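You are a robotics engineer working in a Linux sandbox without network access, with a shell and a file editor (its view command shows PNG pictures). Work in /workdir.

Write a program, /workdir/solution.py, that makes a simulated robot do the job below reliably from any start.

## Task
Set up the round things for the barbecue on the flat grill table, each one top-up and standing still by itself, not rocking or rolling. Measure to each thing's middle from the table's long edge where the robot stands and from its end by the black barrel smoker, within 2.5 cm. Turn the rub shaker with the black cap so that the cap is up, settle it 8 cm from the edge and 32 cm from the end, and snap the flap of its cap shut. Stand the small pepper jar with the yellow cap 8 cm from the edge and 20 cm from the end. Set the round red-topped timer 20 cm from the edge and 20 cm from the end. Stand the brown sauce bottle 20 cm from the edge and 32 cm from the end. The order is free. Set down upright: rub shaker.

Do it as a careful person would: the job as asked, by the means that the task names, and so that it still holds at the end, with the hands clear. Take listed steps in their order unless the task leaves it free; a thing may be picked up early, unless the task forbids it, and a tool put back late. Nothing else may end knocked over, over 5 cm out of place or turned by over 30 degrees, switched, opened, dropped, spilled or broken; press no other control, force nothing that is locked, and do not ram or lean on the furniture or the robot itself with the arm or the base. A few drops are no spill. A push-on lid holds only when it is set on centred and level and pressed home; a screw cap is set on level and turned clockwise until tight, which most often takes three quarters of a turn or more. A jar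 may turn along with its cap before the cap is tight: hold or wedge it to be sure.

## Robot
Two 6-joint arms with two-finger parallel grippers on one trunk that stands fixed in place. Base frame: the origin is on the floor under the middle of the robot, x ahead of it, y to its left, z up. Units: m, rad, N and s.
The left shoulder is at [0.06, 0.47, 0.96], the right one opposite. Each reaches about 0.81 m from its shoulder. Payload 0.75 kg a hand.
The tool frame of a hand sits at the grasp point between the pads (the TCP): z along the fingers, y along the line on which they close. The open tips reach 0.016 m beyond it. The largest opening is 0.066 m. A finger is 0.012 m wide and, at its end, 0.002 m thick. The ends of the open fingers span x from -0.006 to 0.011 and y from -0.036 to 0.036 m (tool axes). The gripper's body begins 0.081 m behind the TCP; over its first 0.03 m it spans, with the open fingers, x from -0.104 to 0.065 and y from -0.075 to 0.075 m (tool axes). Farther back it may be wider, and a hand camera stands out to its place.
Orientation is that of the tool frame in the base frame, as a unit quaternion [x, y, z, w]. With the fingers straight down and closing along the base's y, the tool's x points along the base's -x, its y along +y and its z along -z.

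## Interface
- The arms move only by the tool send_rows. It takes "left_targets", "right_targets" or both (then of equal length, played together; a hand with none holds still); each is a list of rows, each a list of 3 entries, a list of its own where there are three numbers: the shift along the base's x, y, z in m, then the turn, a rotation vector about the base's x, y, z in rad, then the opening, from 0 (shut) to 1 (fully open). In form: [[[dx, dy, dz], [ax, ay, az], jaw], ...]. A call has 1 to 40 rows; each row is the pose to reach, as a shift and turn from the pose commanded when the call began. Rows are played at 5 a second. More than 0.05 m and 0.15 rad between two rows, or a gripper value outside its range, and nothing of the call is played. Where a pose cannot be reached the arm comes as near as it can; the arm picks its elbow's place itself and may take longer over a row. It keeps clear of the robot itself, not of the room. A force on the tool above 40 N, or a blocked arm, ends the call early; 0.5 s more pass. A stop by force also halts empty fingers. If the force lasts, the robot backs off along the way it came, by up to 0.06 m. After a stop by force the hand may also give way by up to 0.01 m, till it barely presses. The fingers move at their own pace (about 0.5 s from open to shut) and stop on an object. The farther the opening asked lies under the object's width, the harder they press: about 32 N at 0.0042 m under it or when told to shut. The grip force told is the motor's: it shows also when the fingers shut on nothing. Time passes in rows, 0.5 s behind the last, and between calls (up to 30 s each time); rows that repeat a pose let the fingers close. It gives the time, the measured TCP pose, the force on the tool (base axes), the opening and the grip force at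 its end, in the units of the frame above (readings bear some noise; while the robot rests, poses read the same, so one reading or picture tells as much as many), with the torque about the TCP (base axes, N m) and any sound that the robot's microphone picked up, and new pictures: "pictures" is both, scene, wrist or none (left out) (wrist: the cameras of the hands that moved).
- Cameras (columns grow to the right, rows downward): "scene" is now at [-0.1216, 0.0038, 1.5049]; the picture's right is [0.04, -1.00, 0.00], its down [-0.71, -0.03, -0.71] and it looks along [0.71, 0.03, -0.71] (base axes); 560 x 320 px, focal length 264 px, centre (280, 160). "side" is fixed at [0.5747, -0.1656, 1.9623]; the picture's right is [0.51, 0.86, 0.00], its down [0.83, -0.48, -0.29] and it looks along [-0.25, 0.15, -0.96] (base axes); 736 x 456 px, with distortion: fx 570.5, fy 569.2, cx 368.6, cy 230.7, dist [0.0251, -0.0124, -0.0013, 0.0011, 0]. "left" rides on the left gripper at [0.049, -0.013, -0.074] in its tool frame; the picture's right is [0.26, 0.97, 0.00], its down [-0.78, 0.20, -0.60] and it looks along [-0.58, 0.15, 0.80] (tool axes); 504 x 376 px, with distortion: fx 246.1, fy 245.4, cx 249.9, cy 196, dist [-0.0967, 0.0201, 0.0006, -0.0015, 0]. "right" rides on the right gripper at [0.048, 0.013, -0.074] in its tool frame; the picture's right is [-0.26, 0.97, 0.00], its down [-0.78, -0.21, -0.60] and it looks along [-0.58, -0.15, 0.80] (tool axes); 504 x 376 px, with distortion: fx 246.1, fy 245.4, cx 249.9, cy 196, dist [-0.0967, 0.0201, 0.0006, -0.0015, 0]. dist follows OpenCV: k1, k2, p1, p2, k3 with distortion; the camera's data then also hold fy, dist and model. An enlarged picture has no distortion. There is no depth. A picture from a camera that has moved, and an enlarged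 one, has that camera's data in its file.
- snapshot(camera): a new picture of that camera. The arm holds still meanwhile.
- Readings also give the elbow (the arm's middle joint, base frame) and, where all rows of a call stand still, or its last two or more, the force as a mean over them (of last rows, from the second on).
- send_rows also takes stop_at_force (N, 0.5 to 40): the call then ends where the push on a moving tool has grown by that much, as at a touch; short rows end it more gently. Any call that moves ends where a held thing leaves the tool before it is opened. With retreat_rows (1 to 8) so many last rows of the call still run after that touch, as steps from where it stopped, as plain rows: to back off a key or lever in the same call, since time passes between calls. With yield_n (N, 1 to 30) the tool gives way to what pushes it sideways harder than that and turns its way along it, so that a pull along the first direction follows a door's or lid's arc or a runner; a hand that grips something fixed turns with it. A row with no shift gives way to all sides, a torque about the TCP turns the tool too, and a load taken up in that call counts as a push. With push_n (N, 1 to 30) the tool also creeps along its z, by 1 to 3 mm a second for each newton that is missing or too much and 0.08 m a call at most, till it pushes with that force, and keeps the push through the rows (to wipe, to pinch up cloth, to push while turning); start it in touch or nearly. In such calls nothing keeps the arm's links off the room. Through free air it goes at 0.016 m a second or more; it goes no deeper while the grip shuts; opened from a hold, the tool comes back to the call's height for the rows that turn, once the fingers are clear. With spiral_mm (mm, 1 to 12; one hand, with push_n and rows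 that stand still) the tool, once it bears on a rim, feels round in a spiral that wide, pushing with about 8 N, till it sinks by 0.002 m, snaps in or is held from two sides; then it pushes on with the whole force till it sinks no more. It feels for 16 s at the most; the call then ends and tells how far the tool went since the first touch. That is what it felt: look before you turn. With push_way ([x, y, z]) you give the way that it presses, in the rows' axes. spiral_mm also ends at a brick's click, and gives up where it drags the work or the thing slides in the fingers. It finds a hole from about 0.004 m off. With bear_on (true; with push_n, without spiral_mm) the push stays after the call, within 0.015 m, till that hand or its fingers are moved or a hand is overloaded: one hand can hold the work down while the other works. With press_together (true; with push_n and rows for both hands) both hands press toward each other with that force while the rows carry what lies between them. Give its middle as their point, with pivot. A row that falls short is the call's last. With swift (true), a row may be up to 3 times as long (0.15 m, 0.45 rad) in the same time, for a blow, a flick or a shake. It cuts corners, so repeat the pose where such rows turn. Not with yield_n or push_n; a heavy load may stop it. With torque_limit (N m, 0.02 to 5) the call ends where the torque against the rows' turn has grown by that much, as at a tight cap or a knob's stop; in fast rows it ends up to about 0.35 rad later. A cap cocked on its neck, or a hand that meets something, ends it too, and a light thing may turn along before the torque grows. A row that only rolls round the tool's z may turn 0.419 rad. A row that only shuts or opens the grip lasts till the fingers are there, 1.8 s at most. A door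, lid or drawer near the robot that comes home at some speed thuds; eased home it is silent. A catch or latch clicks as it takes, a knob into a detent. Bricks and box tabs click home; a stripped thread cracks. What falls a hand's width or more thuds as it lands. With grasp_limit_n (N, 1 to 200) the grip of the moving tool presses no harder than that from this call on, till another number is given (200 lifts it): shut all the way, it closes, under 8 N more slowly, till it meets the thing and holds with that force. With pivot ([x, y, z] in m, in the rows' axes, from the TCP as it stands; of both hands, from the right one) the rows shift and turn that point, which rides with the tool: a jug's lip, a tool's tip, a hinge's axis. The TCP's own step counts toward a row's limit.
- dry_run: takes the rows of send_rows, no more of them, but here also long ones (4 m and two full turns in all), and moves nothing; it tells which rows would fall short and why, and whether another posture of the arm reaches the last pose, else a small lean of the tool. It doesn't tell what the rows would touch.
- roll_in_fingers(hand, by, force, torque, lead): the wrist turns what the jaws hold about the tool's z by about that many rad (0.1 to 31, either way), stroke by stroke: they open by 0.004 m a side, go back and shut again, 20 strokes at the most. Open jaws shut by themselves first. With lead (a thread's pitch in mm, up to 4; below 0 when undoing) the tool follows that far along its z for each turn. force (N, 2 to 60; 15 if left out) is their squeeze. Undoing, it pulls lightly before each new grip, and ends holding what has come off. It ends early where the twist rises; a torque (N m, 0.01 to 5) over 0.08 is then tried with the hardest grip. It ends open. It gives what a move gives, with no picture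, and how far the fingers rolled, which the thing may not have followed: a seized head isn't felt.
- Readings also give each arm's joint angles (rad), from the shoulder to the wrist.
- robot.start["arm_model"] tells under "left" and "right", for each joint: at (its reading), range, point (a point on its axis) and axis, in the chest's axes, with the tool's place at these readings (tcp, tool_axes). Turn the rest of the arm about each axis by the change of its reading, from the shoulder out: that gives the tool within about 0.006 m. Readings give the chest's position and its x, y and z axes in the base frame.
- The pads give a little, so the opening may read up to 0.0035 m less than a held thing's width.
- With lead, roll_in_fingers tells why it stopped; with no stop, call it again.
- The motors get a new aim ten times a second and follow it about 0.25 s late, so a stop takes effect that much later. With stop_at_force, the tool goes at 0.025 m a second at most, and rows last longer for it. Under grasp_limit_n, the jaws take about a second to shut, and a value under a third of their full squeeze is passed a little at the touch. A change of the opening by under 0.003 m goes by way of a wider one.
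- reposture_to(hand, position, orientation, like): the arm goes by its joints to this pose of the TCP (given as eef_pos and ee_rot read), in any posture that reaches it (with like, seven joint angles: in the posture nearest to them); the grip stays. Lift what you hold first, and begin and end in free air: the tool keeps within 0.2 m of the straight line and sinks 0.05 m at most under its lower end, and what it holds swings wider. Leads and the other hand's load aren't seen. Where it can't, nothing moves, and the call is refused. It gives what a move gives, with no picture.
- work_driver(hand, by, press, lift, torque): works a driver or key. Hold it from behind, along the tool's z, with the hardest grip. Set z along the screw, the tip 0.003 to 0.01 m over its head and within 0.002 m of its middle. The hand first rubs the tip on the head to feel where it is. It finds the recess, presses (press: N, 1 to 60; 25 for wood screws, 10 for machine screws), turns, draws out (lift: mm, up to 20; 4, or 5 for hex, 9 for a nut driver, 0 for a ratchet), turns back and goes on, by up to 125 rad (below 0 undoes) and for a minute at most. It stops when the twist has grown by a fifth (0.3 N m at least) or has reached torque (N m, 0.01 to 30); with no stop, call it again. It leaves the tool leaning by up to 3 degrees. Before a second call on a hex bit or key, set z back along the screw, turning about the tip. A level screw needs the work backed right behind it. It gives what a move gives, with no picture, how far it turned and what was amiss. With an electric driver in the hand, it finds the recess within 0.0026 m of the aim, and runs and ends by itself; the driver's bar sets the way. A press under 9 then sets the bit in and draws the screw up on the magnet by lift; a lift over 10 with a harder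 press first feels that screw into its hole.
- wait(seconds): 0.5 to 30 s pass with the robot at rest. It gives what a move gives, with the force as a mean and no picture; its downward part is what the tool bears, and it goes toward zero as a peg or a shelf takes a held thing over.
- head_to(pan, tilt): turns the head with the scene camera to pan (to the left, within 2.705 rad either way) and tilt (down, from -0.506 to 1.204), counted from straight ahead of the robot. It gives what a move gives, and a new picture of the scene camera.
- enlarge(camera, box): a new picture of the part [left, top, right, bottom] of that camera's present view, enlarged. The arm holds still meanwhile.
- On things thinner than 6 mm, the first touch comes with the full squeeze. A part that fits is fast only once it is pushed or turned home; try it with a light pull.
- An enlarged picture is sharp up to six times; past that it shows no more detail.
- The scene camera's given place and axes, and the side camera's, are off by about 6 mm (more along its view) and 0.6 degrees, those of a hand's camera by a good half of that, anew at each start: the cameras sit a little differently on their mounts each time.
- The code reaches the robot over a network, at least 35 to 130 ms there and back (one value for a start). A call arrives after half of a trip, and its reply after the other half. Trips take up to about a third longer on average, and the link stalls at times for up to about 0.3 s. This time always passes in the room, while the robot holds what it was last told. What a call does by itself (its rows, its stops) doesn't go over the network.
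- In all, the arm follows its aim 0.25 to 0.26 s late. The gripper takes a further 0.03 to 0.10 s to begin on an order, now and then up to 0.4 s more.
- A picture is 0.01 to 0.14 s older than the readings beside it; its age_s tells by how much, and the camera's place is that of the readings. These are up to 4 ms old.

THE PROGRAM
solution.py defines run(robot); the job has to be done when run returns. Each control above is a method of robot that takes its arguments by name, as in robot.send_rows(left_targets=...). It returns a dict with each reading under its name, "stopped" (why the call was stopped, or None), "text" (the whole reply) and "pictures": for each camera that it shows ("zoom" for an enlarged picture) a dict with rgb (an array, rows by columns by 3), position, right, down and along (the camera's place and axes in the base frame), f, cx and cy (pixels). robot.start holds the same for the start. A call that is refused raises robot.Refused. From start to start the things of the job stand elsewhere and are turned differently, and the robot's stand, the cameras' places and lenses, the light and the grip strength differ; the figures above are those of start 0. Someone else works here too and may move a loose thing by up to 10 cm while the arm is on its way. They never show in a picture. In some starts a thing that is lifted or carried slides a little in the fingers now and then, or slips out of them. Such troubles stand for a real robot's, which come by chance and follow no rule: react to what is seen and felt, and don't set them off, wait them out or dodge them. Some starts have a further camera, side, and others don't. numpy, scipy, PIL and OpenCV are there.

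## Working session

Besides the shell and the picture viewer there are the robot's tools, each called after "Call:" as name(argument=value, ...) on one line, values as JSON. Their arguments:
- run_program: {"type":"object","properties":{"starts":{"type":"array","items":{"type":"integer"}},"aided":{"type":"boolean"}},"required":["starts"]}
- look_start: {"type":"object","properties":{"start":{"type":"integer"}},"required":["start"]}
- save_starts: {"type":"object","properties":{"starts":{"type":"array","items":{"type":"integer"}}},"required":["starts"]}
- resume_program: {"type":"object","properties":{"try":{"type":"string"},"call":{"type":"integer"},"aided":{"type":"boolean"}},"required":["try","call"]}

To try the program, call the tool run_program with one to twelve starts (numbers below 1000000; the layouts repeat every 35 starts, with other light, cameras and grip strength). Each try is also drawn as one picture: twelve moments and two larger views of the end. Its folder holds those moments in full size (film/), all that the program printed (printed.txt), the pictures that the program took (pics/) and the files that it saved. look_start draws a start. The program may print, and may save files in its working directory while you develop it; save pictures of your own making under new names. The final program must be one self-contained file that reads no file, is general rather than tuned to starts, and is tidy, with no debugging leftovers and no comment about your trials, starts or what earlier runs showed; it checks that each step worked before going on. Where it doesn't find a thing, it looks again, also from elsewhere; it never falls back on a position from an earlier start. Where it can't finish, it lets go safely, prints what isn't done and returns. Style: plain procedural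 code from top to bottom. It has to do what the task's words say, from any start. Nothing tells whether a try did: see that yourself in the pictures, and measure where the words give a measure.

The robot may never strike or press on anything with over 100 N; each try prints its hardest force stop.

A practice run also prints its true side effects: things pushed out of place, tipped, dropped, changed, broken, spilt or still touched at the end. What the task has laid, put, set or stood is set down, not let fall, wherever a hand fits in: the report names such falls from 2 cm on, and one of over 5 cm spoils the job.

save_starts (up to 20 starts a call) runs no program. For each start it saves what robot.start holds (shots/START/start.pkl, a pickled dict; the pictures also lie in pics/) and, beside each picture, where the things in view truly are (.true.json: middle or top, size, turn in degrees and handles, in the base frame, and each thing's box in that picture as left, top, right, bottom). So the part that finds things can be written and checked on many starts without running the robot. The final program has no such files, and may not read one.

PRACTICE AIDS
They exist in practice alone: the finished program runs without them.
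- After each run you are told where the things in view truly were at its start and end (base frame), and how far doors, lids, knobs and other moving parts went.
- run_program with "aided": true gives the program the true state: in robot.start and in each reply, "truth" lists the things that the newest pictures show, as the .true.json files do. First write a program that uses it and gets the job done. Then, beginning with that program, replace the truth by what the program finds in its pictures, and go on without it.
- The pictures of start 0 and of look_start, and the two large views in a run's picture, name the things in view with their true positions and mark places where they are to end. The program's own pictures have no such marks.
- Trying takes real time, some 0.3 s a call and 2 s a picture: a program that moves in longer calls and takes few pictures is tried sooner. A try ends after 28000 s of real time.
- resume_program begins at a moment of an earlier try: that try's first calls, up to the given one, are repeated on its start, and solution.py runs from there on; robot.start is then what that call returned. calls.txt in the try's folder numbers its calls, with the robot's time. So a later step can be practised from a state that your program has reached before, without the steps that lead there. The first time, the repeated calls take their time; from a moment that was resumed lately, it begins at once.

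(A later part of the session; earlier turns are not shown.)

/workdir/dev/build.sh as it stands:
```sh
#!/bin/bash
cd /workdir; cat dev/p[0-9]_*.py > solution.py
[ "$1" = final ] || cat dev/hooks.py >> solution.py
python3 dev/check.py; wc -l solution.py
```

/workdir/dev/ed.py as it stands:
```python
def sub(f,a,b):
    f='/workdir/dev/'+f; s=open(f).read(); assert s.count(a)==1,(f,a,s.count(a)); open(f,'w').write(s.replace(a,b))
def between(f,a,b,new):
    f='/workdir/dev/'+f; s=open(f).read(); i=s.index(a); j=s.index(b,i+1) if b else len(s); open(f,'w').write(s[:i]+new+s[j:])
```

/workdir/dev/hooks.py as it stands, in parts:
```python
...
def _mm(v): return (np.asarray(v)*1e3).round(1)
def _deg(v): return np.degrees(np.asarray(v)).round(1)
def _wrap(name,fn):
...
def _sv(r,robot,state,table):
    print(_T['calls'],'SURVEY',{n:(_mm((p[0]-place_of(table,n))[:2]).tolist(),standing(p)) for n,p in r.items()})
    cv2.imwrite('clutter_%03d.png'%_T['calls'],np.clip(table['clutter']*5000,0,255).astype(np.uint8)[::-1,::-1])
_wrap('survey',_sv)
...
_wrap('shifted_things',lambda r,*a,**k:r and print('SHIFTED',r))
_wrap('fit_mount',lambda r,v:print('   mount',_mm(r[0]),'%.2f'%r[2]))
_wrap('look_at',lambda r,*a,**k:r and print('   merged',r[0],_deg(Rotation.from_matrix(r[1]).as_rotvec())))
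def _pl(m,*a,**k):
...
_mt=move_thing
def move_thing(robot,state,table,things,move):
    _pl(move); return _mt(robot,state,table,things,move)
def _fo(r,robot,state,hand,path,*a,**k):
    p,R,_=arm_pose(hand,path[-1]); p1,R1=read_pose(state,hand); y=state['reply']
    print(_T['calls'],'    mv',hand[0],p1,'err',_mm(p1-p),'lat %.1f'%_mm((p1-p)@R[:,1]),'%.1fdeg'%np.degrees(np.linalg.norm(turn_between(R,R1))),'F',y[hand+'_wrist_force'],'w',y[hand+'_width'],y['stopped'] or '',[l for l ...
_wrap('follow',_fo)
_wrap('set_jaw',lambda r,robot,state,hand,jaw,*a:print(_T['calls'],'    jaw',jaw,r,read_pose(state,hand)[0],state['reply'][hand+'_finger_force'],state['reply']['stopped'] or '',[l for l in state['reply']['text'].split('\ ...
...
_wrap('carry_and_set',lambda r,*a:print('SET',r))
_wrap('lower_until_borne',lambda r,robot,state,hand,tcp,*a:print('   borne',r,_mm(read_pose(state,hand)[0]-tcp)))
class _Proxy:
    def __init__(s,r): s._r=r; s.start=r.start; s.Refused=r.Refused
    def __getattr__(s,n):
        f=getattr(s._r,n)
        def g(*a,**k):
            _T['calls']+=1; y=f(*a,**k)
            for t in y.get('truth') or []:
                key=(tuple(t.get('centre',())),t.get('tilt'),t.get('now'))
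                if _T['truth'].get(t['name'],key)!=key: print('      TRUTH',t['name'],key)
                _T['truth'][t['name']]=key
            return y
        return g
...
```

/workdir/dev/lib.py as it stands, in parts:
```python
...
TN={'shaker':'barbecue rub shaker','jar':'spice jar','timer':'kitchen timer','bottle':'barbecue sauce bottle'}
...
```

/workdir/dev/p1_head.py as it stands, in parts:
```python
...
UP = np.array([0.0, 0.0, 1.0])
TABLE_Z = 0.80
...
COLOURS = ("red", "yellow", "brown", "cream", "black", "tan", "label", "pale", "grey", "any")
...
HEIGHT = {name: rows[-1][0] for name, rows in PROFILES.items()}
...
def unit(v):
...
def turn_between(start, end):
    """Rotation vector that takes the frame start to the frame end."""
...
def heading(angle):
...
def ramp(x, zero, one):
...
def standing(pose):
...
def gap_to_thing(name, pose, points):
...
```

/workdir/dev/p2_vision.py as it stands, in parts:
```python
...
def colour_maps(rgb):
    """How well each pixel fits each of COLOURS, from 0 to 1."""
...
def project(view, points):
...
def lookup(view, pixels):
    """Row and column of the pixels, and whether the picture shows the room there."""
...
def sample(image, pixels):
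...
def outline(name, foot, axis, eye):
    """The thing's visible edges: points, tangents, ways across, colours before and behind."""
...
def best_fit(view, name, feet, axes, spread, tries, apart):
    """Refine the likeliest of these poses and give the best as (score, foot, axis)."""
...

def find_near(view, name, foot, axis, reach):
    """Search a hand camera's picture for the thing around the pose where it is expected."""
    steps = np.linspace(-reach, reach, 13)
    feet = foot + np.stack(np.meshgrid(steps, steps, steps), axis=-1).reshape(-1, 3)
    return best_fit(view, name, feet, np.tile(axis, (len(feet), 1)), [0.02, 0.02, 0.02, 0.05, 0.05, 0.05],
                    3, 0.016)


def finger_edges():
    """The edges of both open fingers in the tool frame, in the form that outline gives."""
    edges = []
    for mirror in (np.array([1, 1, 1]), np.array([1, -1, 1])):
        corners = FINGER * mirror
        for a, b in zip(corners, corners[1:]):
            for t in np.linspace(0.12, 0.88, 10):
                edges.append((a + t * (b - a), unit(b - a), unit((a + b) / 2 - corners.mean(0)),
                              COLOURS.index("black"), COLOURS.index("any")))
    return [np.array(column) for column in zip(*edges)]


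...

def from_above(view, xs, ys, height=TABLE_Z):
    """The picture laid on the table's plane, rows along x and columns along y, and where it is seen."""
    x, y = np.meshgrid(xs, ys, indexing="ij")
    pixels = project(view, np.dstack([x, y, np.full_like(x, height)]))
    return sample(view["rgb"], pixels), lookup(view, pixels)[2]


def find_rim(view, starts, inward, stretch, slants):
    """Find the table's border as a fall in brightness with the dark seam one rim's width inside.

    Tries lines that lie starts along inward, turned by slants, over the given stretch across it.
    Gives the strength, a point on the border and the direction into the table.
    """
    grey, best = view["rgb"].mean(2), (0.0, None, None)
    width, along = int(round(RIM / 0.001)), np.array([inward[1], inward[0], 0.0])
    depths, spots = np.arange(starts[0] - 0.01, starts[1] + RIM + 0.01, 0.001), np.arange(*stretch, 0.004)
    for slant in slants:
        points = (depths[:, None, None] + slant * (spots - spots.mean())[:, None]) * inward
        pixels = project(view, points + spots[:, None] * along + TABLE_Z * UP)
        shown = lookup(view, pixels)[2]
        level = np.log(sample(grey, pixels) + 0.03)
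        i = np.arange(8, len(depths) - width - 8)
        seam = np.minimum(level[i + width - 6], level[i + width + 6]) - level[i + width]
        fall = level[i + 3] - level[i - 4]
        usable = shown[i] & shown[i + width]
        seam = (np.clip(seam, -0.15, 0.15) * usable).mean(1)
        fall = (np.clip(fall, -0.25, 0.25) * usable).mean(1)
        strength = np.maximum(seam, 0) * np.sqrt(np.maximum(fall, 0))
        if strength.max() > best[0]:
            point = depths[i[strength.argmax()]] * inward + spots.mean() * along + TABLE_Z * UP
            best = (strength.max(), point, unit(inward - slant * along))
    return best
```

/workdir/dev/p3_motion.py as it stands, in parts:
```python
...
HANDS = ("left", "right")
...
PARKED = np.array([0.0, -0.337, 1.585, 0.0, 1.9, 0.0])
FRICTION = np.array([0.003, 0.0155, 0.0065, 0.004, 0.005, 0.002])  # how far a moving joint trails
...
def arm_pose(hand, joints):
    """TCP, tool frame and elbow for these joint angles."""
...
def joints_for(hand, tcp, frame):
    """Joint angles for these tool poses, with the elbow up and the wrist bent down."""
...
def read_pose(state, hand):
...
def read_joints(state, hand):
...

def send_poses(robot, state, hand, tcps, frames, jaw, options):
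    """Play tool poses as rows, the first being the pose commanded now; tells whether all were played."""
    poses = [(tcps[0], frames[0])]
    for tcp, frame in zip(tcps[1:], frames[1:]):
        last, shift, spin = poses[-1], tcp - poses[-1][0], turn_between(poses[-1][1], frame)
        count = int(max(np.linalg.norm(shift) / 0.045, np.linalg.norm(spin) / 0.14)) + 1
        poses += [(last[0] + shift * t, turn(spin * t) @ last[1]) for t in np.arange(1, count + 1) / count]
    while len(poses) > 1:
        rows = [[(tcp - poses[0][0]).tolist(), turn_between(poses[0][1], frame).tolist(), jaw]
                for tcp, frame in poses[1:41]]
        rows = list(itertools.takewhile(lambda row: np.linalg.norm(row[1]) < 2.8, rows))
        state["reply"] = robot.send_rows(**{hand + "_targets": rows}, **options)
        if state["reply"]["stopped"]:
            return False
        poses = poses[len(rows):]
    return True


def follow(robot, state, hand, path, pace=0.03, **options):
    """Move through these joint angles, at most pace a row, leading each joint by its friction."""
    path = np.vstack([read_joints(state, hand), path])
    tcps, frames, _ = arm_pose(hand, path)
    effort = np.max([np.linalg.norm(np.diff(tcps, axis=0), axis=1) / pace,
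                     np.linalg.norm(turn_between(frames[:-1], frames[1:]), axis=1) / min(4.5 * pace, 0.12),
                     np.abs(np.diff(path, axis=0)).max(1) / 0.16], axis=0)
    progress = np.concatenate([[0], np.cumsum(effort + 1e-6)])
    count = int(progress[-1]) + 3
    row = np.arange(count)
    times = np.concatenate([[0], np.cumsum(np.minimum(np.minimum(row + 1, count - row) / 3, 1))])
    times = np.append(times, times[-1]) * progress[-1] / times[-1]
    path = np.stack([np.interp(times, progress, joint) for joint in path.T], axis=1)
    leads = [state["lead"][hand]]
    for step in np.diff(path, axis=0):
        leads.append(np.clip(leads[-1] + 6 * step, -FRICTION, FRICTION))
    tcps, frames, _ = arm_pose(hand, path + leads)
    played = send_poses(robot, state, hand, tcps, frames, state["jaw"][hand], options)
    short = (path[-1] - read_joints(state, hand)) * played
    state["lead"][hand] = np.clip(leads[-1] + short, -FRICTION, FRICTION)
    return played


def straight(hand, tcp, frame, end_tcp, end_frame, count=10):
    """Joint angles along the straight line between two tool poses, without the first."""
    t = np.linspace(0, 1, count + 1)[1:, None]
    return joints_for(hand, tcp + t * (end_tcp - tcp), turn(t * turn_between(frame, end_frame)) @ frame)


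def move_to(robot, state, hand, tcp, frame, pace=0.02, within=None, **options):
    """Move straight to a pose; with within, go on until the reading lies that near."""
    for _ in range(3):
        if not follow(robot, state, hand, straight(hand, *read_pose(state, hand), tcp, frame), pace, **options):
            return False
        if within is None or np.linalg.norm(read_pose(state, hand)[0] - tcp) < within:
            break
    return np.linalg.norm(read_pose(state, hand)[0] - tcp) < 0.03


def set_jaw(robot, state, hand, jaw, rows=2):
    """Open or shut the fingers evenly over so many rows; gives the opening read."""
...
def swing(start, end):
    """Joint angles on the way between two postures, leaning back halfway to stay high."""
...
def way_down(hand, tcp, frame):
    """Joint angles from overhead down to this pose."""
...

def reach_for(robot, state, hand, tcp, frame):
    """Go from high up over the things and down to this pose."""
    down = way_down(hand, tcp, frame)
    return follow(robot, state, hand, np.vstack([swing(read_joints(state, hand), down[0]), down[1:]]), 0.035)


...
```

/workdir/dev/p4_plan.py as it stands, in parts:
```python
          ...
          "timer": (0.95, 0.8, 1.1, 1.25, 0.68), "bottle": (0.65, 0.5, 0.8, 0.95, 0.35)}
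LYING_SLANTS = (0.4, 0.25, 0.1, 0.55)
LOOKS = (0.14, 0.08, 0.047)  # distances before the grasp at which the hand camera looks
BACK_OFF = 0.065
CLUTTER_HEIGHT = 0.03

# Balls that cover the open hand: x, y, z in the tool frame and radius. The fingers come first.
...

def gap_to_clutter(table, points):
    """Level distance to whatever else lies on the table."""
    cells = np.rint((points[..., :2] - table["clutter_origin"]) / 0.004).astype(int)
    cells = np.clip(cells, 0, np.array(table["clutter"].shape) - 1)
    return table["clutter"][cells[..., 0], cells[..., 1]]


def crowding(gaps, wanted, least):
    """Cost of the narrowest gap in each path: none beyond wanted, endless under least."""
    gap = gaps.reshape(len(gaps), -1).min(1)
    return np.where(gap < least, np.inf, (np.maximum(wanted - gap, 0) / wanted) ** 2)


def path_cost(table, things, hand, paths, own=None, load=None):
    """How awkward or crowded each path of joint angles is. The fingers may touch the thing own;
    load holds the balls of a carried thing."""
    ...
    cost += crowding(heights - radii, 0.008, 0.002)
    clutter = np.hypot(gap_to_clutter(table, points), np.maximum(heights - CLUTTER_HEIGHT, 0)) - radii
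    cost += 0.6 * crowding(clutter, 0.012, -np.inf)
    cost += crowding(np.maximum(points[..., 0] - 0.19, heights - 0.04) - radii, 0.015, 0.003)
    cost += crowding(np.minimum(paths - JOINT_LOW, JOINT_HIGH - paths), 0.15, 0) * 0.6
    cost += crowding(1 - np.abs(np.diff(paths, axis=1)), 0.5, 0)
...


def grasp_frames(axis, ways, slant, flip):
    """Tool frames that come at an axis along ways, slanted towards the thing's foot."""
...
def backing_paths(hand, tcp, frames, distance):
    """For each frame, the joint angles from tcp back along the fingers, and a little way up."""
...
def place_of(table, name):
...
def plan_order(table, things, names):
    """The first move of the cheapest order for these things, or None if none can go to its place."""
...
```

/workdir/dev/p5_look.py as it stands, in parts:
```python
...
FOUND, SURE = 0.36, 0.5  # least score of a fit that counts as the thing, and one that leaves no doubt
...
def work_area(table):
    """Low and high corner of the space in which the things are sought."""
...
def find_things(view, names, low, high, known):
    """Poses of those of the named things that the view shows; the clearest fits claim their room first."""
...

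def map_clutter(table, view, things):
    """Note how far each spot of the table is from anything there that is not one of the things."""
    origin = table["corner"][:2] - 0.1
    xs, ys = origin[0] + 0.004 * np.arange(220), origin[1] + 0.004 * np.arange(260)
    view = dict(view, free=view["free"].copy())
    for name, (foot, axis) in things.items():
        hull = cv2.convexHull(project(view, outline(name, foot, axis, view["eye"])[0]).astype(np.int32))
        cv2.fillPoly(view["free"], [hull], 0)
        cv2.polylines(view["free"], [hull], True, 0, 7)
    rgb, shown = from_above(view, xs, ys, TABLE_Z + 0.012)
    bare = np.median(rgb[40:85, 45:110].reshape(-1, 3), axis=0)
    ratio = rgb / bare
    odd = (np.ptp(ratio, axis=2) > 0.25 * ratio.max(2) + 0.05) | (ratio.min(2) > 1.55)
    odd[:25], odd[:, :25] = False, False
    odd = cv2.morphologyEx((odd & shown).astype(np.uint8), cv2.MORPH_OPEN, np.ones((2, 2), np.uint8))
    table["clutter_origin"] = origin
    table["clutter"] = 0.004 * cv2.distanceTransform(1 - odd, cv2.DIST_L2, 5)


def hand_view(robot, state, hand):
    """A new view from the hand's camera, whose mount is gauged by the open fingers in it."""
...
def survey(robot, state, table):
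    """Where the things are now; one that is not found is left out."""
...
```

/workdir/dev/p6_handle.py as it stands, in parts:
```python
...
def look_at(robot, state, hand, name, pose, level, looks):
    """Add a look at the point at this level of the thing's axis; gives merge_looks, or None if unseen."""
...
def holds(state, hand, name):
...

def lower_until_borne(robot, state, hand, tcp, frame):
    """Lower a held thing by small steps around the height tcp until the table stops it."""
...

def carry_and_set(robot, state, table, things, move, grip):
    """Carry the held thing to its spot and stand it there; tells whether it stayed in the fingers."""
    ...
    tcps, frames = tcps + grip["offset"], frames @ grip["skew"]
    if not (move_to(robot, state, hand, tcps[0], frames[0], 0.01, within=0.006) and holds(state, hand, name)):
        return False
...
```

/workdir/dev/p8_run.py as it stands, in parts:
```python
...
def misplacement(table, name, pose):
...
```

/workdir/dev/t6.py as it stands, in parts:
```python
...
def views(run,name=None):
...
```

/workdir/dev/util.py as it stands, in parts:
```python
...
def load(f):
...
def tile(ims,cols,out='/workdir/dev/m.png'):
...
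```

```bash
cd /workdir/dev; python3 - <<'E'
from ed import *
between('p2_vision.py','def find_near(','def finger_edges','''def find_near(view, name, foot, axis, reach):
    """Search a hand camera's picture around the expected pose; a lying thing keeps its height."""
    steps, free = np.linspace(-reach, reach, 13), standing((foot, axis))
    feet = foot + np.stack(np.meshgrid(steps, steps, steps if free else [0]), axis=-1).reshape(-1, 3)
    spread = [0.02, 0.02, 0.02, 0.05, 0.05, 0.05] if free else [0.02, 0.02, 0.00005, 0.0005, 0.0005, 0.05]
    return best_fit(view, name, feet, np.tile(axis, (len(feet), 1)), spread, 3, 0.016 if free else 0.007)


''')
between('p3_motion.py','def follow(','def straight(','''def play_path(robot, state, hand, path, pace):
    """Play these joint angles, at most pace a row, leading each joint by its friction."""
    path = np.vstack([read_joints(state, hand), path])
    tcps, frames, _ = arm_pose(hand, path)
    effort = np.max([np.linalg.norm(np.diff(tcps, axis=0), axis=1) / pace,
                     np.linalg.norm(turn_between(frames[:-1], frames[1:]), axis=1) / min(4.5 * pace, 0.12),
                     np.abs(np.diff(path, axis=0)).max(1) / 0.16], axis=0)
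    progress = np.concatenate([[0], np.cumsum(effort + 1e-6)])
    count = int(progress[-1]) + 3
    row = np.arange(count)
    times = np.concatenate([[0], np.cumsum(np.minimum(np.minimum(row + 1, count - row) / 3, 1))])
    times = np.append(times, times[-1]) * progress[-1] / times[-1]
    path = np.stack([np.interp(times, progress, joint) for joint in path.T], axis=1)
    leads = [state["lead"][hand]]
    for step in np.diff(path, axis=0):
        leads.append(np.clip(leads[-1] + 6 * step, -FRICTION, FRICTION))
    played = send_poses(robot, state, hand, *arm_pose(hand, path + leads)[:2])
    moved = read_joints(state, hand) - path[0]
    stuck = np.clip(leads[-1] + path[-1] - path[0], -FRICTION, FRICTION)
    nudged = np.where(np.abs(moved) > 0.0015, np.sign(moved) * FRICTION, stuck)
    state["lead"][hand] = played * np.where(np.ptp(path, axis=0) < FRICTION, nudged, leads[-1])
    return played


def follow(robot, state, hand, path, pace):
    """Move through these joint angles. Friction alone can trip the force stop, so go on slower after one."""
    for _ in range(3):
        if play_path(robot, state, hand, path, pace):
            return True
        if "force" not in state["reply"]["stopped"]:
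            break
        path, pace = path[np.abs(path - read_joints(state, hand)).sum(1).argmin():], pace / 2
    return False


''')
sub('p3_motion.py','def send_poses(robot, state, hand, tcps, frames, jaw, options):','def send_poses(robot, state, hand, tcps, frames):')
sub('p3_motion.py','frame).tolist(), jaw]','frame).tolist(), state["jaw"][hand]]')
sub('p3_motion.py','rows}, **options)','rows})')
sub('p3_motion.py','within=None, **options):','within=None):')
sub('p3_motion.py','pace, **options):','pace):')
between('p3_motion.py','def reach_for(',None,'''def way_up(state, hand):
    return way_down(hand, *read_pose(state, hand))[-2::-1]


def reach_for(robot, state, hand, tcp, frame):
    """Go up, over the things and down to this pose."""
    up, down = way_up(state, hand), way_down(hand, tcp, frame)
    return follow(robot, state, hand, np.vstack([up, swing(up[-1], down[0]), down[1:]]), 0.035)


def park(robot, state, hand):
    """Take the hand up and out of the head camera's way."""
    if np.abs(read_joints(state, hand) - PARKED).max() > 0.15:
        up = way_up(state, hand)
        follow(robot, state, hand, np.vstack([up, swing(up[-1], PARKED)]), 0.035)


''')
# clutter layers
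sub('p4_plan.py','CLUTTER_HEIGHT = 0.03\n','')
sub('p4_plan.py','LYING_SLANTS = (0.4, 0.25, 0.1, 0.55)','LYING_SLANTS = (0.4, 0.25, 0.1, 0.55, 0.7)')
between('p4_plan.py','def gap_to_clutter','def crowding','''def gap_to_clutter(table, points):
    """Distance to whatever else is on the table."""
    cells = np.rint((points[..., :2] - table["corner"][:2] + MAP_MARGIN) / MAP_CELL).astype(int)
    i, j = np.moveaxis(np.clip(cells, 0, np.array(MAP_SIZE) - 1), -1, 0)
    return np.min([np.hypot(gaps[i, j], np.maximum(points[..., 2] - TABLE_Z - height, 0))
                   for height, gaps in table["clutter"].items()], axis=0)


''')
sub('p4_plan.py','BACK_OFF = 0.065\n','BACK_OFF = 0.065\nMAP_MARGIN, MAP_CELL, MAP_SIZE = 0.1, 0.004, (220, 260)  # the grid on which clutter is noted\n')
sub('p4_plan.py','''    clutter = np.hypot(gap_to_clutter(table, points), np.maximum(heights - CLUTTER_HEIGHT, 0)) - radii
    cost += 0.6 * crowding(clutter, 0.012, -np.inf)
    cost += crowding(np.maximum(points[..., 0] - 0.19, heights - 0.04) - radii, 0.015, 0.003)
''','''    cost += crowding(gap_to_clutter(table, points) - radii, 0.012, -np.inf)
    cost += 3 * crowding(np.maximum(points[..., 0] - 0.19, heights - 0.033) - radii, 0.04, 0.026)
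''')
between('p5_look.py','def map_clutter','def hand_view','''def map_clutter(table, view, things):
    """Note how far each spot is from the flat things on the table, and from the taller bowl of sauce."""
    xs, ys = (table["corner"][k] - MAP_MARGIN + MAP_CELL * np.arange(MAP_SIZE[k]) for k in (0, 1))
    view = dict(view, free=view["free"].copy())
    for name, (foot, axis) in things.items():
        hull = cv2.convexHull(project(view, outline(name, foot, axis, view["eye"])[0]).astype(np.int32))
        cv2.fillPoly(view["free"], [hull], 0)
        cv2.polylines(view["free"], [hull], True, 0, 7)
    rgb, shown = from_above(view, view["rgb"], xs, ys, 0.012)
    ratio = rgb / np.median(rgb[40:85, 45:110].reshape(-1, 3), axis=0)
    flat = shown & ((np.ptp(ratio, axis=2) > 0.25 * ratio.max(2) + 0.05) | (ratio.min(2) > 1.55))
    brown, shown = from_above(view, view["colours"][..., COLOURS.index("brown")], xs, ys, 0.035)
    table["clutter"] = {}
    for height, marks, speck, around in ((0.03, flat, 2, 0), (0.055, shown & (brown > 0.5), 7, 0.028)):
        marks[:25], marks[:, :25] = False, False
        marks = cv2.morphologyEx(marks.astype(np.uint8), cv2.MORPH_OPEN, np.ones((speck, speck), np.uint8))
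        table["clutter"][height] = np.clip(MAP_CELL * cv2.distanceTransform(1 - marks, cv2.DIST_L2, 5) - around, 0, 1)


''')
between('p2_vision.py','def from_above','def find_rim','''def from_above(view, image, xs, ys, height):
    """The image laid on a plane over the table, rows along x and columns along y, and where it is seen."""
    x, y = np.meshgrid(xs, ys, indexing="ij")
    pixels = project(view, np.dstack([x, y, np.full_like(x, TABLE_Z + height)]))
    return sample(image, pixels), lookup(view, pixels)[2]


''')
between('p6_handle.py','def lower_until_borne','def carry_and_set','''def lower_until_borne(robot, state, hand, depth):
    """Go down in small steps until something stops the hand, then ease off to a light touch."""
    start, frame = read_pose(state, hand)
    for sunk in np.arange(0.004, depth, 0.004):
        tcp = read_pose(state, hand)[0]
        move_to(robot, state, hand, np.append(start[:2], tcp[2] - 0.004), frame, 0.004)
        short = sunk - (start - read_pose(state, hand)[0])[2]
        if short > 0.006:
            return send_poses(robot, state, hand, [tcp, tcp + (short - 0.003) * UP], [frame, frame])
    return False


''')
between('p6_handle.py','    if not (move_to(robot, state, hand, tcps[0]','def move_thing','''    goal = goal + grip["offset"]
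    arrived = (move_to(robot, state, hand, tcps[0], frames[0], 0.01, within=0.006) and holds(state, hand, name)
               and follow(robot, state, hand, joints_for(hand, tcps, frames), 0.018) and holds(state, hand, name)
               and move_to(robot, state, hand, goal + 0.016 * UP, frames[-1], 0.008, within=0.003))
    if holds(state, hand, name):
        lower_until_borne(robot, state, hand, read_pose(state, hand)[0][2] - goal[2] + 0.03)
    return arrived


''')
sub('hooks.py',"np.clip(table['clutter']*5000,0,255).astype(np.uint8)[::-1,::-1]","np.clip(np.dstack([table['clutter'][h] for h in (.03,.03,.055)])*5000,0,255).astype(np.uint8)[::-1,::-1]")
sub('hooks.py',"_wrap('follow',_fo)","_wrap('play_path',_fo)")
sub('hooks.py',"'w',y[hand+'_width'],","'w',y[hand+'_width'],'dq',((read_joints(state,hand)-path[-1])*1e3).round().astype(int).tolist(),")
sub('hooks.py',"lambda r,robot,state,hand,tcp,*a:print('   borne',r,_mm(read_pose(state,hand)[0]-tcp))","lambda r,robot,state,hand,*a:print('   borne',r)")
sub('hooks.py',"if _T['truth'].get(t['name'],key)!=key: print(","if _T['truth'].get(t['name'],key)!=key and not (t['name'] in ('lid','black sifter cap') or 'now' in t and t['now']==_T['truth'][t['name']][2]): print(")
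sub('hooks.py',"_wrap('fit_mount',lambda r,v:print('   mount',_mm(r[0]),'%.2f'%r[2]))\n","")
sub('hooks.py',"class _Proxy:","""def _fe(r,view,foot,axis):
    if r is None: print('   flap: dark background'); return
    i,j=np.unravel_index(r.argmax(),r.shape); print('   flap',_deg(FLAP_WAYS[i]),_deg(FLAP_ANGLES[j]),'%.0f'%(r.max()*1e6))
_wrap('flap_evidence',_fe)
_wrap('find_flap',lambda r,*a:print('FLAP',r))
_wrap('push_flap',lambda r,*a:print('PUSH',r))
class _Proxy:""")
sub('hooks.py',"            for t in y.get('truth')","            if n=='send_rows' and any(w in y['text'] for w in ('click','thud','sound','heard','microphone')): print('      SOUND',[l for l in y['text'].split('\\n') if any(w in l for w in ('click','thud','sound','heard','microphone'))])\n            for t in y.get('truth')")
E
cat > p7_flap.py <<'E'
# ---------------------------------------------------------------- the shaker's flap
# The flap is a half disc with a tab, hinged across the middle of the cap's top.

FLAP_WAYS = np.arange(0, 2 * np.pi, np.pi / 24)  # headings in which it may point when shut
FLAP_ANGLES = np.radians(np.arange(10, 131, 10))
FINGERTIP = 0.016  # how far the shut fingers reach beyond the TCP


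def flap_outline(top, axis, way, angle):
    arc = np.linspace(0, 1.3, 8)
    half = np.vstack([0.0245 * np.c_[np.cos(arc), np.sin(arc)], [0.0065, 0.030]])
    flat = np.vstack([half, half[::-1] * [-1, 1]])
    hinge = unit(np.cross(axis, way))
    return top + flat[:, :1] * hinge + flat[:, 1:] * (np.cos(angle) * np.cross(hinge, axis) + np.sin(angle) * axis)


def flap_evidence(view, foot, axis):
    """For each way and angle, the dark area less the bright area that the flap would cover above the cap.

    Gives None if the background is too dark to tell.
    """
    top, shape = foot + HEIGHT["shaker"] * axis, view["free"].shape

    def covered(points):
        return cv2.fillPoly(np.zeros(shape, np.uint8), [np.rint(16 * points).astype(np.int32)], 1, shift=4) > 0

    def hull(points):
        return covered(cv2.convexHull(project(view, points).astype(np.float32))[:, 0])

    ring = heading(FLAP_WAYS)
    open_air = ~hull(np.vstack([top + 0.0285 * ring + 0.001 * axis, foot + 0.045 * ring]))
    reach = hull(np.vstack([top + 0.033 * ring + 0.012 * axis, top + 0.018 * ring + 0.036 * axis, top + 0.03 * ring]))
    brightness = cv2.GaussianBlur(view["rgb"], (0, 0), 0.7).mean(2)
    cap = np.median(brightness[hull(top - 0.012 * axis + 0.018 * ring)])
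    border = (cv2.dilate(reach.astype(np.uint8), np.ones((9, 9), np.uint8)) > 0) & open_air & ~reach
    background = np.percentile(brightness[border], 15)
    if background < cap + 0.1 or view["free"][reach].mean() < 0.9:
        return None
    dark = (2 * ramp(brightness, background, cap) - 1) * open_air
    pixel = (top - view["eye"]) @ view["axes"][2] / view["f"]
    return pixel ** 2 * np.array([[dark[covered(project(view, flap_outline(top, axis, way, angle)))].sum()
                                   for angle in FLAP_ANGLES] for way in ring])


def side_poses(table, things):
    """Poses from which a hand camera sees the shaker's cap from the side, the best first."""
    top, ways = things["shaker"][0] + HEIGHT["shaker"] * UP, heading(np.arange(0, 2 * np.pi, np.pi / 12))
    behind = top + np.linspace(0.05, 0.4, 15)[:, None] * ways[:, None]
    hidden = sum(3 * crowding(gap_to_thing(name, pose, behind), 0.06, -np.inf)
                 for name, pose in things.items() if name == "bottle")
    poses = []
    for hand, slant in itertools.product(HANDS, (0.3, 0.45, 0.6)):
        frames = grasp_frames(UP, ways, slant, 1)
        tcps = top - 0.075 * ways + 0.02 * slant * UP
        paths = np.array([way_down(hand, tcp, frame) for tcp, frame in zip(tcps, frames)])
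        costs = path_cost(table, things, hand, paths) + hidden + slant + 0.7 * np.maximum(-ways[:, 1], 0)
        poses += zip(costs, itertools.repeat(hand), tcps, frames, ways)
    return [pose[1:] for pose in sorted(poses, key=lambda pose: pose[0]) if np.isfinite(pose[0])]


def find_flap(robot, state, table, things):
    """Look at the cap from two sides. Gives the flap's way and angle, angle 0 if shut; None if unseen."""
    tried, evidence, last = [], [], None
    for hand, tcp, frame, way in side_poses(table, things):
        if len(evidence) == 2 or len(tried) == 4 or any(way @ other > 0.8 for other in tried):
            continue
        if last not in (None, hand):
            park(robot, state, last)
        tried, last = tried + [way], hand
        if reach_for(robot, state, hand, tcp, frame):
            view = hand_view(robot, state, hand)
            score, foot, axis = find_near(view, "shaker", *things["shaker"], 0.03)
            seen = flap_evidence(view, foot, axis) if score > FOUND else None
            evidence += [] if seen is None else [seen]
    for hand in HANDS:
        park(robot, state, hand)
    if not evidence:
        return None
    mean = np.mean(evidence, axis=0)
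    i, j = np.unravel_index(mean.argmax(), mean.shape)
    return heading(FLAP_WAYS[i]), FLAP_ANGLES[j] if mean[i, j] > 15e-6 else 0.0


def plan_push(table, things, way):
    """The hand and the frame, nearly upright, with which to push the flap shut; None if none reaches."""
    top, pushes = things["shaker"][0] + HEIGHT["shaker"] * UP, []
    around = heading(np.arange(0, 2 * np.pi, np.pi / 12))
    for hand, lean in itertools.product(HANDS, (0, 0.15, 0.3, 0.45)):
        frames = grasp_frames(UP, around, np.pi / 2 - lean, 1)
        costs = path_cost(table, things, hand, backing_paths(hand, top + FINGERTIP * UP, frames, 0.1), "shaker")
        pushes += zip(costs + lean * (1 - 0.5 * around @ way), itertools.repeat(hand), frames)
    cost, hand, frame = min(pushes, key=lambda push: push[0])
    return (hand, frame) if np.isfinite(cost) else None


def push_flap(robot, state, things, hand, frame, way, angle, depth):
    """Sweep the flap down with the shut fingertips and press on it; tells whether it clicked."""
    top, looks = things["shaker"][0] + HEIGHT["shaker"] * UP, []
    skew = np.eye(3)
    if not reach_for(robot, state, hand, top - 0.12 * frame[:, 2], frame):
        return False
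    for back in (0.12, 0.07):
        move_to(robot, state, hand, top - back * frame[:, 2], skew @ frame, within=0.004)
        merged = look_at(robot, state, hand, "shaker", things["shaker"], HEIGHT["shaker"], looks)
        if merged is None:
            return False
        top, skew = merged
    set_jaw(robot, state, hand, 0.0)

    def tip_to(out, high, within=None):
        tcp = top + out * way + high * UP - FINGERTIP * frame[:, 2]
        return move_to(robot, state, hand, tcp, skew @ frame, 0.005, within)

    behind = min(0.03 * np.cos(angle), 0) - 0.012
    clicked = False
    if tip_to(behind, 0.042, 0.003) and tip_to(behind, 0.016, 0.002) and tip_to(0.007, 0.015) and tip_to(0.015, 0.007):
        for _ in range(depth):
            tcp = read_pose(state, hand)[0]
            tip_to(0.016, (tcp + FINGERTIP * frame[:, 2] - top)[2] - 0.004)
            clicked = "click" in state["reply"]["text"]
            if clicked or state["reply"][hand + "_wrist_force"][2] > 28:
                break
    tcp = read_pose(state, hand)[0]
    move_to(robot, state, hand, tcp + 0.06 * UP, skew @ frame, 0.01)
    set_jaw(robot, state, hand, 1.0)
    return clicked


def shut_flap(robot, state, table, things):
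    """Look at the flap and push it if it is open; tells whether it was seen shut."""
    flap = find_flap(robot, state, table, things)
    if flap is None or flap[1] == 0:
        return flap is not None
    push = plan_push(table, things, flap[0])
    if push:
        push_flap(robot, state, things, *push, *flap, 9)
        park(robot, state, push[0])
    return False


E
python3 - <<'E'
from ed import *
between('p8_run.py','    for _ in range(7):',None,'''    for _ in range(9):
        things = survey(robot, state, table)
        names = [name for name in things if misplacement(table, name, things[name]) > 0.015]
        if "shaker" not in names:
            if shut_flap(robot, state, table, things):
                break
            continue
        move = plan_order(table, things, ["shaker"])
        if not move:
            break
        move_thing(robot, state, table, things, move)
''')
E
cd ..; dev/build.sh; cat > dev/t8.py <<'E'
from t6 import *
for n,v,f,a,reach,r in list(views('009_start5','shaker')):
    r=find_near(v,n,np.array([.4315,.144,.8315]) if a[2]<.5 else f,np.array([-1,.02,0]) if a[2]<.5 else a,.03); print('%.2f'%r[0],r[1]+.072*r[2],r[2])
    if a[2]>.5:
        t=time.time(); e=flap_evidence(v,*r[1:])
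        if e is not None: i,j=np.unravel_index(e.argmax(),e.shape); print('   flap',np.degrees([FLAP_WAYS[i],FLAP_ANGLES[j]]),e.max()*1e6,time.time()-t)
ims=[]
for f in sorted(glob.glob('runs/*/survey.pkl')):
    T,v,_=pickle.load(open(f,'rb')); v['colours']=colour_maps(v['rgb']); F=find_things(v,TN,*work_area(T),{}); map_clutter(T,v,F)
    im=np.clip(np.dstack([T['clutter'][h] for h in (.055,.03,.03)])*50000,0,255).astype(np.uint8); cv2.circle(im,(int(.445/.004),int(.59/.004)),15,(0,255,0),1); ims.append(im[::-1,::-1])
    t=time.time(); m=plan_order(T,F,list(F)); print(m and (m['name'],m['hand'],m['cost']),'%.1f'%(time.time()-t),end=' ')
    G={n:(place_of(T,n),UP) for n in F}; t=time.time(); P=side_poses(T,G); print(len(P),[(p[0][0],int(np.degrees(np.arctan2(p[3][1],p[3][0])))) for p in P[:6]],plan_push(T,G,heading(2.6))[0],'%.1f'%(time.time()-t))
tile(ims,4)
E
python3 dev/t8.py
```

```text
unused plan_aside
1261 solution.py
0.55 [0.3575 0.1405 0.8315] [-0.9999  0.0244 -0.    ]
0.56 [0.357  0.1415 0.8315] [-1.0001  0.0116 -0.    ]
0.54 [0.3577 0.1417 0.8315] [-1.0001  0.016  -0.    ]
0.67 [ 0.2547 -0.095   0.8692] [0.0233 0.0231 0.9995]
   flap [150.  60.] 752.7710456588998 0.10720276832580566
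0.62 [ 0.2527 -0.0951  0.87  ] [0.0195 0.0237 0.9995]
   flap [150.  50.] 607.4570908800765 0.10325884819030762
0.58 [ 0.2544 -0.0977  0.8698] [0.036  0.0147 0.9992]
   flap [150.  60.] 605.0259577670283 0.11443018913269043
('timer', 'right', np.float64(2.03537442764831)) 12.3 54 [('r', 105), ('r', 74), ('r', 45), ('r', 45), ('r', 90), ('r', 105)] right 0.1
('timer', 'left', np.float64(1.4648845680003926)) 9.5 57 [('r', 45), ('r', 105), ('r', 45), ('r', 74), ('r', 90), ('r', 105)] left 0.1
('timer', 'right', np.float64(0.9562396849811291)) 9.8 51 [('r', 105), ('r', 74), ('r', 90), ('r', 105), ('r', 90), ('r', 74)] right 0.1
('timer', 'right', np.float64(1.0325753994586095)) 11.6 44 [('r', 105), ('r', 90), ('r', 105), ('r', 90), ('r', 74), ('r', 119)] right 0.1
('timer', 'left', np.float64(1.5186768865697076)) 10.5 57 [('r', 45), ('r', 105), ('r', 45), ('r', 90), ('r', 74), ('r', 105)] left 0.1
('timer', 'left', np.float64(1.5705795605480086)) 11.7 57 [('r', 45), ('r', 105), ('r', 74), ('r', 45), ('r', 90), ('r', 105)] left 0.1
('timer', 'right', np.float64(3.523524199560122)) 9.6 53 [('r', 45), ('r', 105), ('r', 74), ('r', 45), ('r', 90), ('r', 105)] right 0.1
```

View /workdir/dev/m.png

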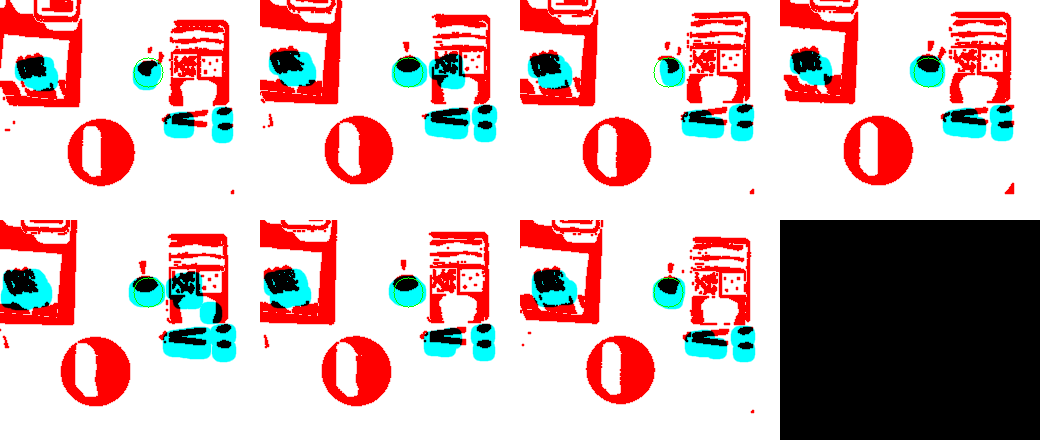

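```bash
cd /workdir/dev; python3 - <<'E'
from ed import *
sub('p5_look.py','(brown > 0.5), 7, 0.028)','(brown > 0.5), 9, 0.028)')
sub('p5_look.py','xs, ys, 0.035)','xs, ys, 0.028)')
E
cd ..; dev/build.sh
```

```text
unused plan_aside
1261 solution.py
```

Call:
run_program(starts=[5], aided=true)

```text
start 5: the program ran to its end; ended at 320 s after 133 calls; force stops 2, the hardest at 44 N; side effects: none; picture: runs/010_start5/film.png
truly, at the start (base frame, m): barbecue rub shaker middle [0.366, 0.144, 0.834], turned -89.0 degrees; grill table front top [0.33, 0.435, 0.8], turned -90.0 degrees; shaker flap middle [0.284, 0.143, 0.84], turned to 62.0 degrees (shut 0.0, open 130.0); spice jar middle [0.483, -0.078, 0.85], turned 139.0 degrees; kitchen timer middle [0.57, -0.049, 0.817], turned -13.0 degrees; barbecue sauce bottle middle [0.618, 0.054, 0.893], turned 103.0 degrees
truly, at the end (base frame, m): barbecue rub shaker middle [0.272, -0.115, 0.865], turned 36.0 degrees; grill table front top [0.33, 0.435, 0.8], turned -90.0 degrees; shaker flap middle [0.284, -0.111, 0.936], turned to -0.0 degrees (shut 0.0, open 130.0); spice jar middle [0.483, -0.078, 0.85], turned 139.0 degrees; kitchen timer middle [0.57, -0.049, 0.817], turned -13.0 degrees; barbecue sauce bottle middle [0.618, 0.054, 0.893], turned 103.0 degrees; black sifter cap middle [0.272, -0.115, 0.925], turned 36.0 degrees; tongs middle [0.518, -0.286, 0.815], turned -90.0 degrees
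truly, parts that move: shaker flap turns from 0 (shut) to 130 (open) degrees: 62 at the start, -0 to 62 on the way, -0 at the end; sauce flip lid turns from 0 (shut) to 150 (open) degrees: -0 at the start, -0 to -0 on the way, -0 at the end; dial turns from 0 (shut) to 355 (open) degrees: 0 at the start, 0 to 0 on the way, 0 at the end
 -1, -4]  
116    near shaker 0.57 vs expected [0.  0.  2.5] axis [-0.027 -0.009  1.   ]
   merged [ 0.2718 -0.107   0.9348] [ 0.3 -1.4 -0.1]
117     jaw 0.0 0.0 [ 0.2707 -0.1081  0.9977] 25.8  
118     mv r [ 0.2618 -0.1097  0.9954] err [1.6 0.4 2.6] lat -1.2 0.4deg F [9.6, 14.5, 2.5] w 0.0 dq [-2, 3, -13, 0, 13, 2]  
119     mv r [ 0.2601 -0.1096  0.9927] err [-0.1  0.5 -0.1] lat 0.3 0.3deg F [7.8, 13.9, 4.2] w 0.0 dq [3, 1, -1, -5, -1, 4]  
120     mv r [ 0.2594 -0.1104  0.9672] err [-0.8 -0.3  0.4] lat 0.5 0.3deg F [1.0, 2.0, 5.4] w 0.0 dq [0, -6, 6, 5, -4, -3]  
121     mv r [ 0.2786 -0.1071  0.9659] err [ 0.1 -1.9  0.1] lat -1.0 0.2deg F [-8.3, -12.6, -3.9] w 0.0 dq [-3, -5, 9, 3, -4, -3]  
      TRUTH barbecue rub shaker ((0.275, -0.113, 0.866), 1, None)
      TRUTH shaker flap ((0.288, -0.108, 0.94), None, 17.3)
122     mv r [ 0.2862 -0.1026  0.9578] err [-0.1  0.5  0. ] lat 0.3 0.4deg F [-7.4, -11.6, -1.6] w 0.0 dq [4, 5, -4, -5, 5, 5]  
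      SOUND ['heard: click']
      TRUTH barbecue rub shaker ((0.272, -0.115, 0.866), 0, None)
      TRUTH shaker flap ((0.284, -0.111, 0.936), None, -0.0)
123     mv r [ 0.2879 -0.1011  0.9541] err [0.7 1.8 0.3] lat 0.3 0.3deg F [1.3, 2.7, 6.1] w 0.0 dq [1, 3, -4, 2, -3, 0]  ['heard: click']
      TRUTH barbecue rub shaker ((0.272, -0.115, 0.865), 0, None)
124     mv r [ 0.2896 -0.101   1.0134] err [ 1.7  0.1 -0.7] lat -1.4 0.3deg F [0.3, -1.6, -8.2] w 0.0 dq [-5, 8, -8, 2, 6, -5]  
125     jaw 1.0 0.066 [ 0.2891 -0.1005  1.0153] 0.1  
PUSH True
126     mv r [ 0.2998 -0.4691  1.1626] err [-0.5  0.9  4.6] lat 0.9 0.6deg F [-0.1, 1.1, 4.5] w 0.066 dq [-2, 0, -16, 9, 9, 0]  
127   find bottle 0.65 jar 0.60 timer 0.58 shaker 0.65
127 SURVEY {'bottle': ([219.2, 159.8], np.True_), 'jar': ([203.9, 148.9], np.True_), 'timer': ([172.3, 177.1], np.True_), 'shaker': ([-9.3, -6.3], np.True_)}
128     mv r [ 0.3237 -0.1696  0.9389] err [-2.3 -1.6 -3.6] lat 2.7 2.0deg F [3.5, 0.2, 5.9] w 0.066 dq [-3, 10, 15, 9, 6, 5]  
129    near shaker 0.62 vs expected [ -4.1   7.4 -10.2] axis [-0.066 -0.015  0.998]
   flap 112.5 10.0 0
131     mv r [ 0.1977 -0.116   0.9446] err [-0.3 -1.   2.1] lat -1.0 2.7deg F [-1.6, 2.8, 5.9] w 0.066 dq [0, -5, -2, 5, 4, -54]  
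132    near shaker 0.65 vs expected [-7.6 10.2 -4. ] axis [0.026 0.045 0.999]
   flap 0.0 10.0 0
133     mv r [ 0.3036 -0.4682  1.16  ] err [3.3 1.8 2. ] lat 1.8 1.6deg F [-8.7, 0.9, -11.8] w 0.066 dq [10, 26, -28, -3, 23, 30]  
FLAP (array([0.2588, 0.9659, 0.    ]), 0.0)
cpu 18
```

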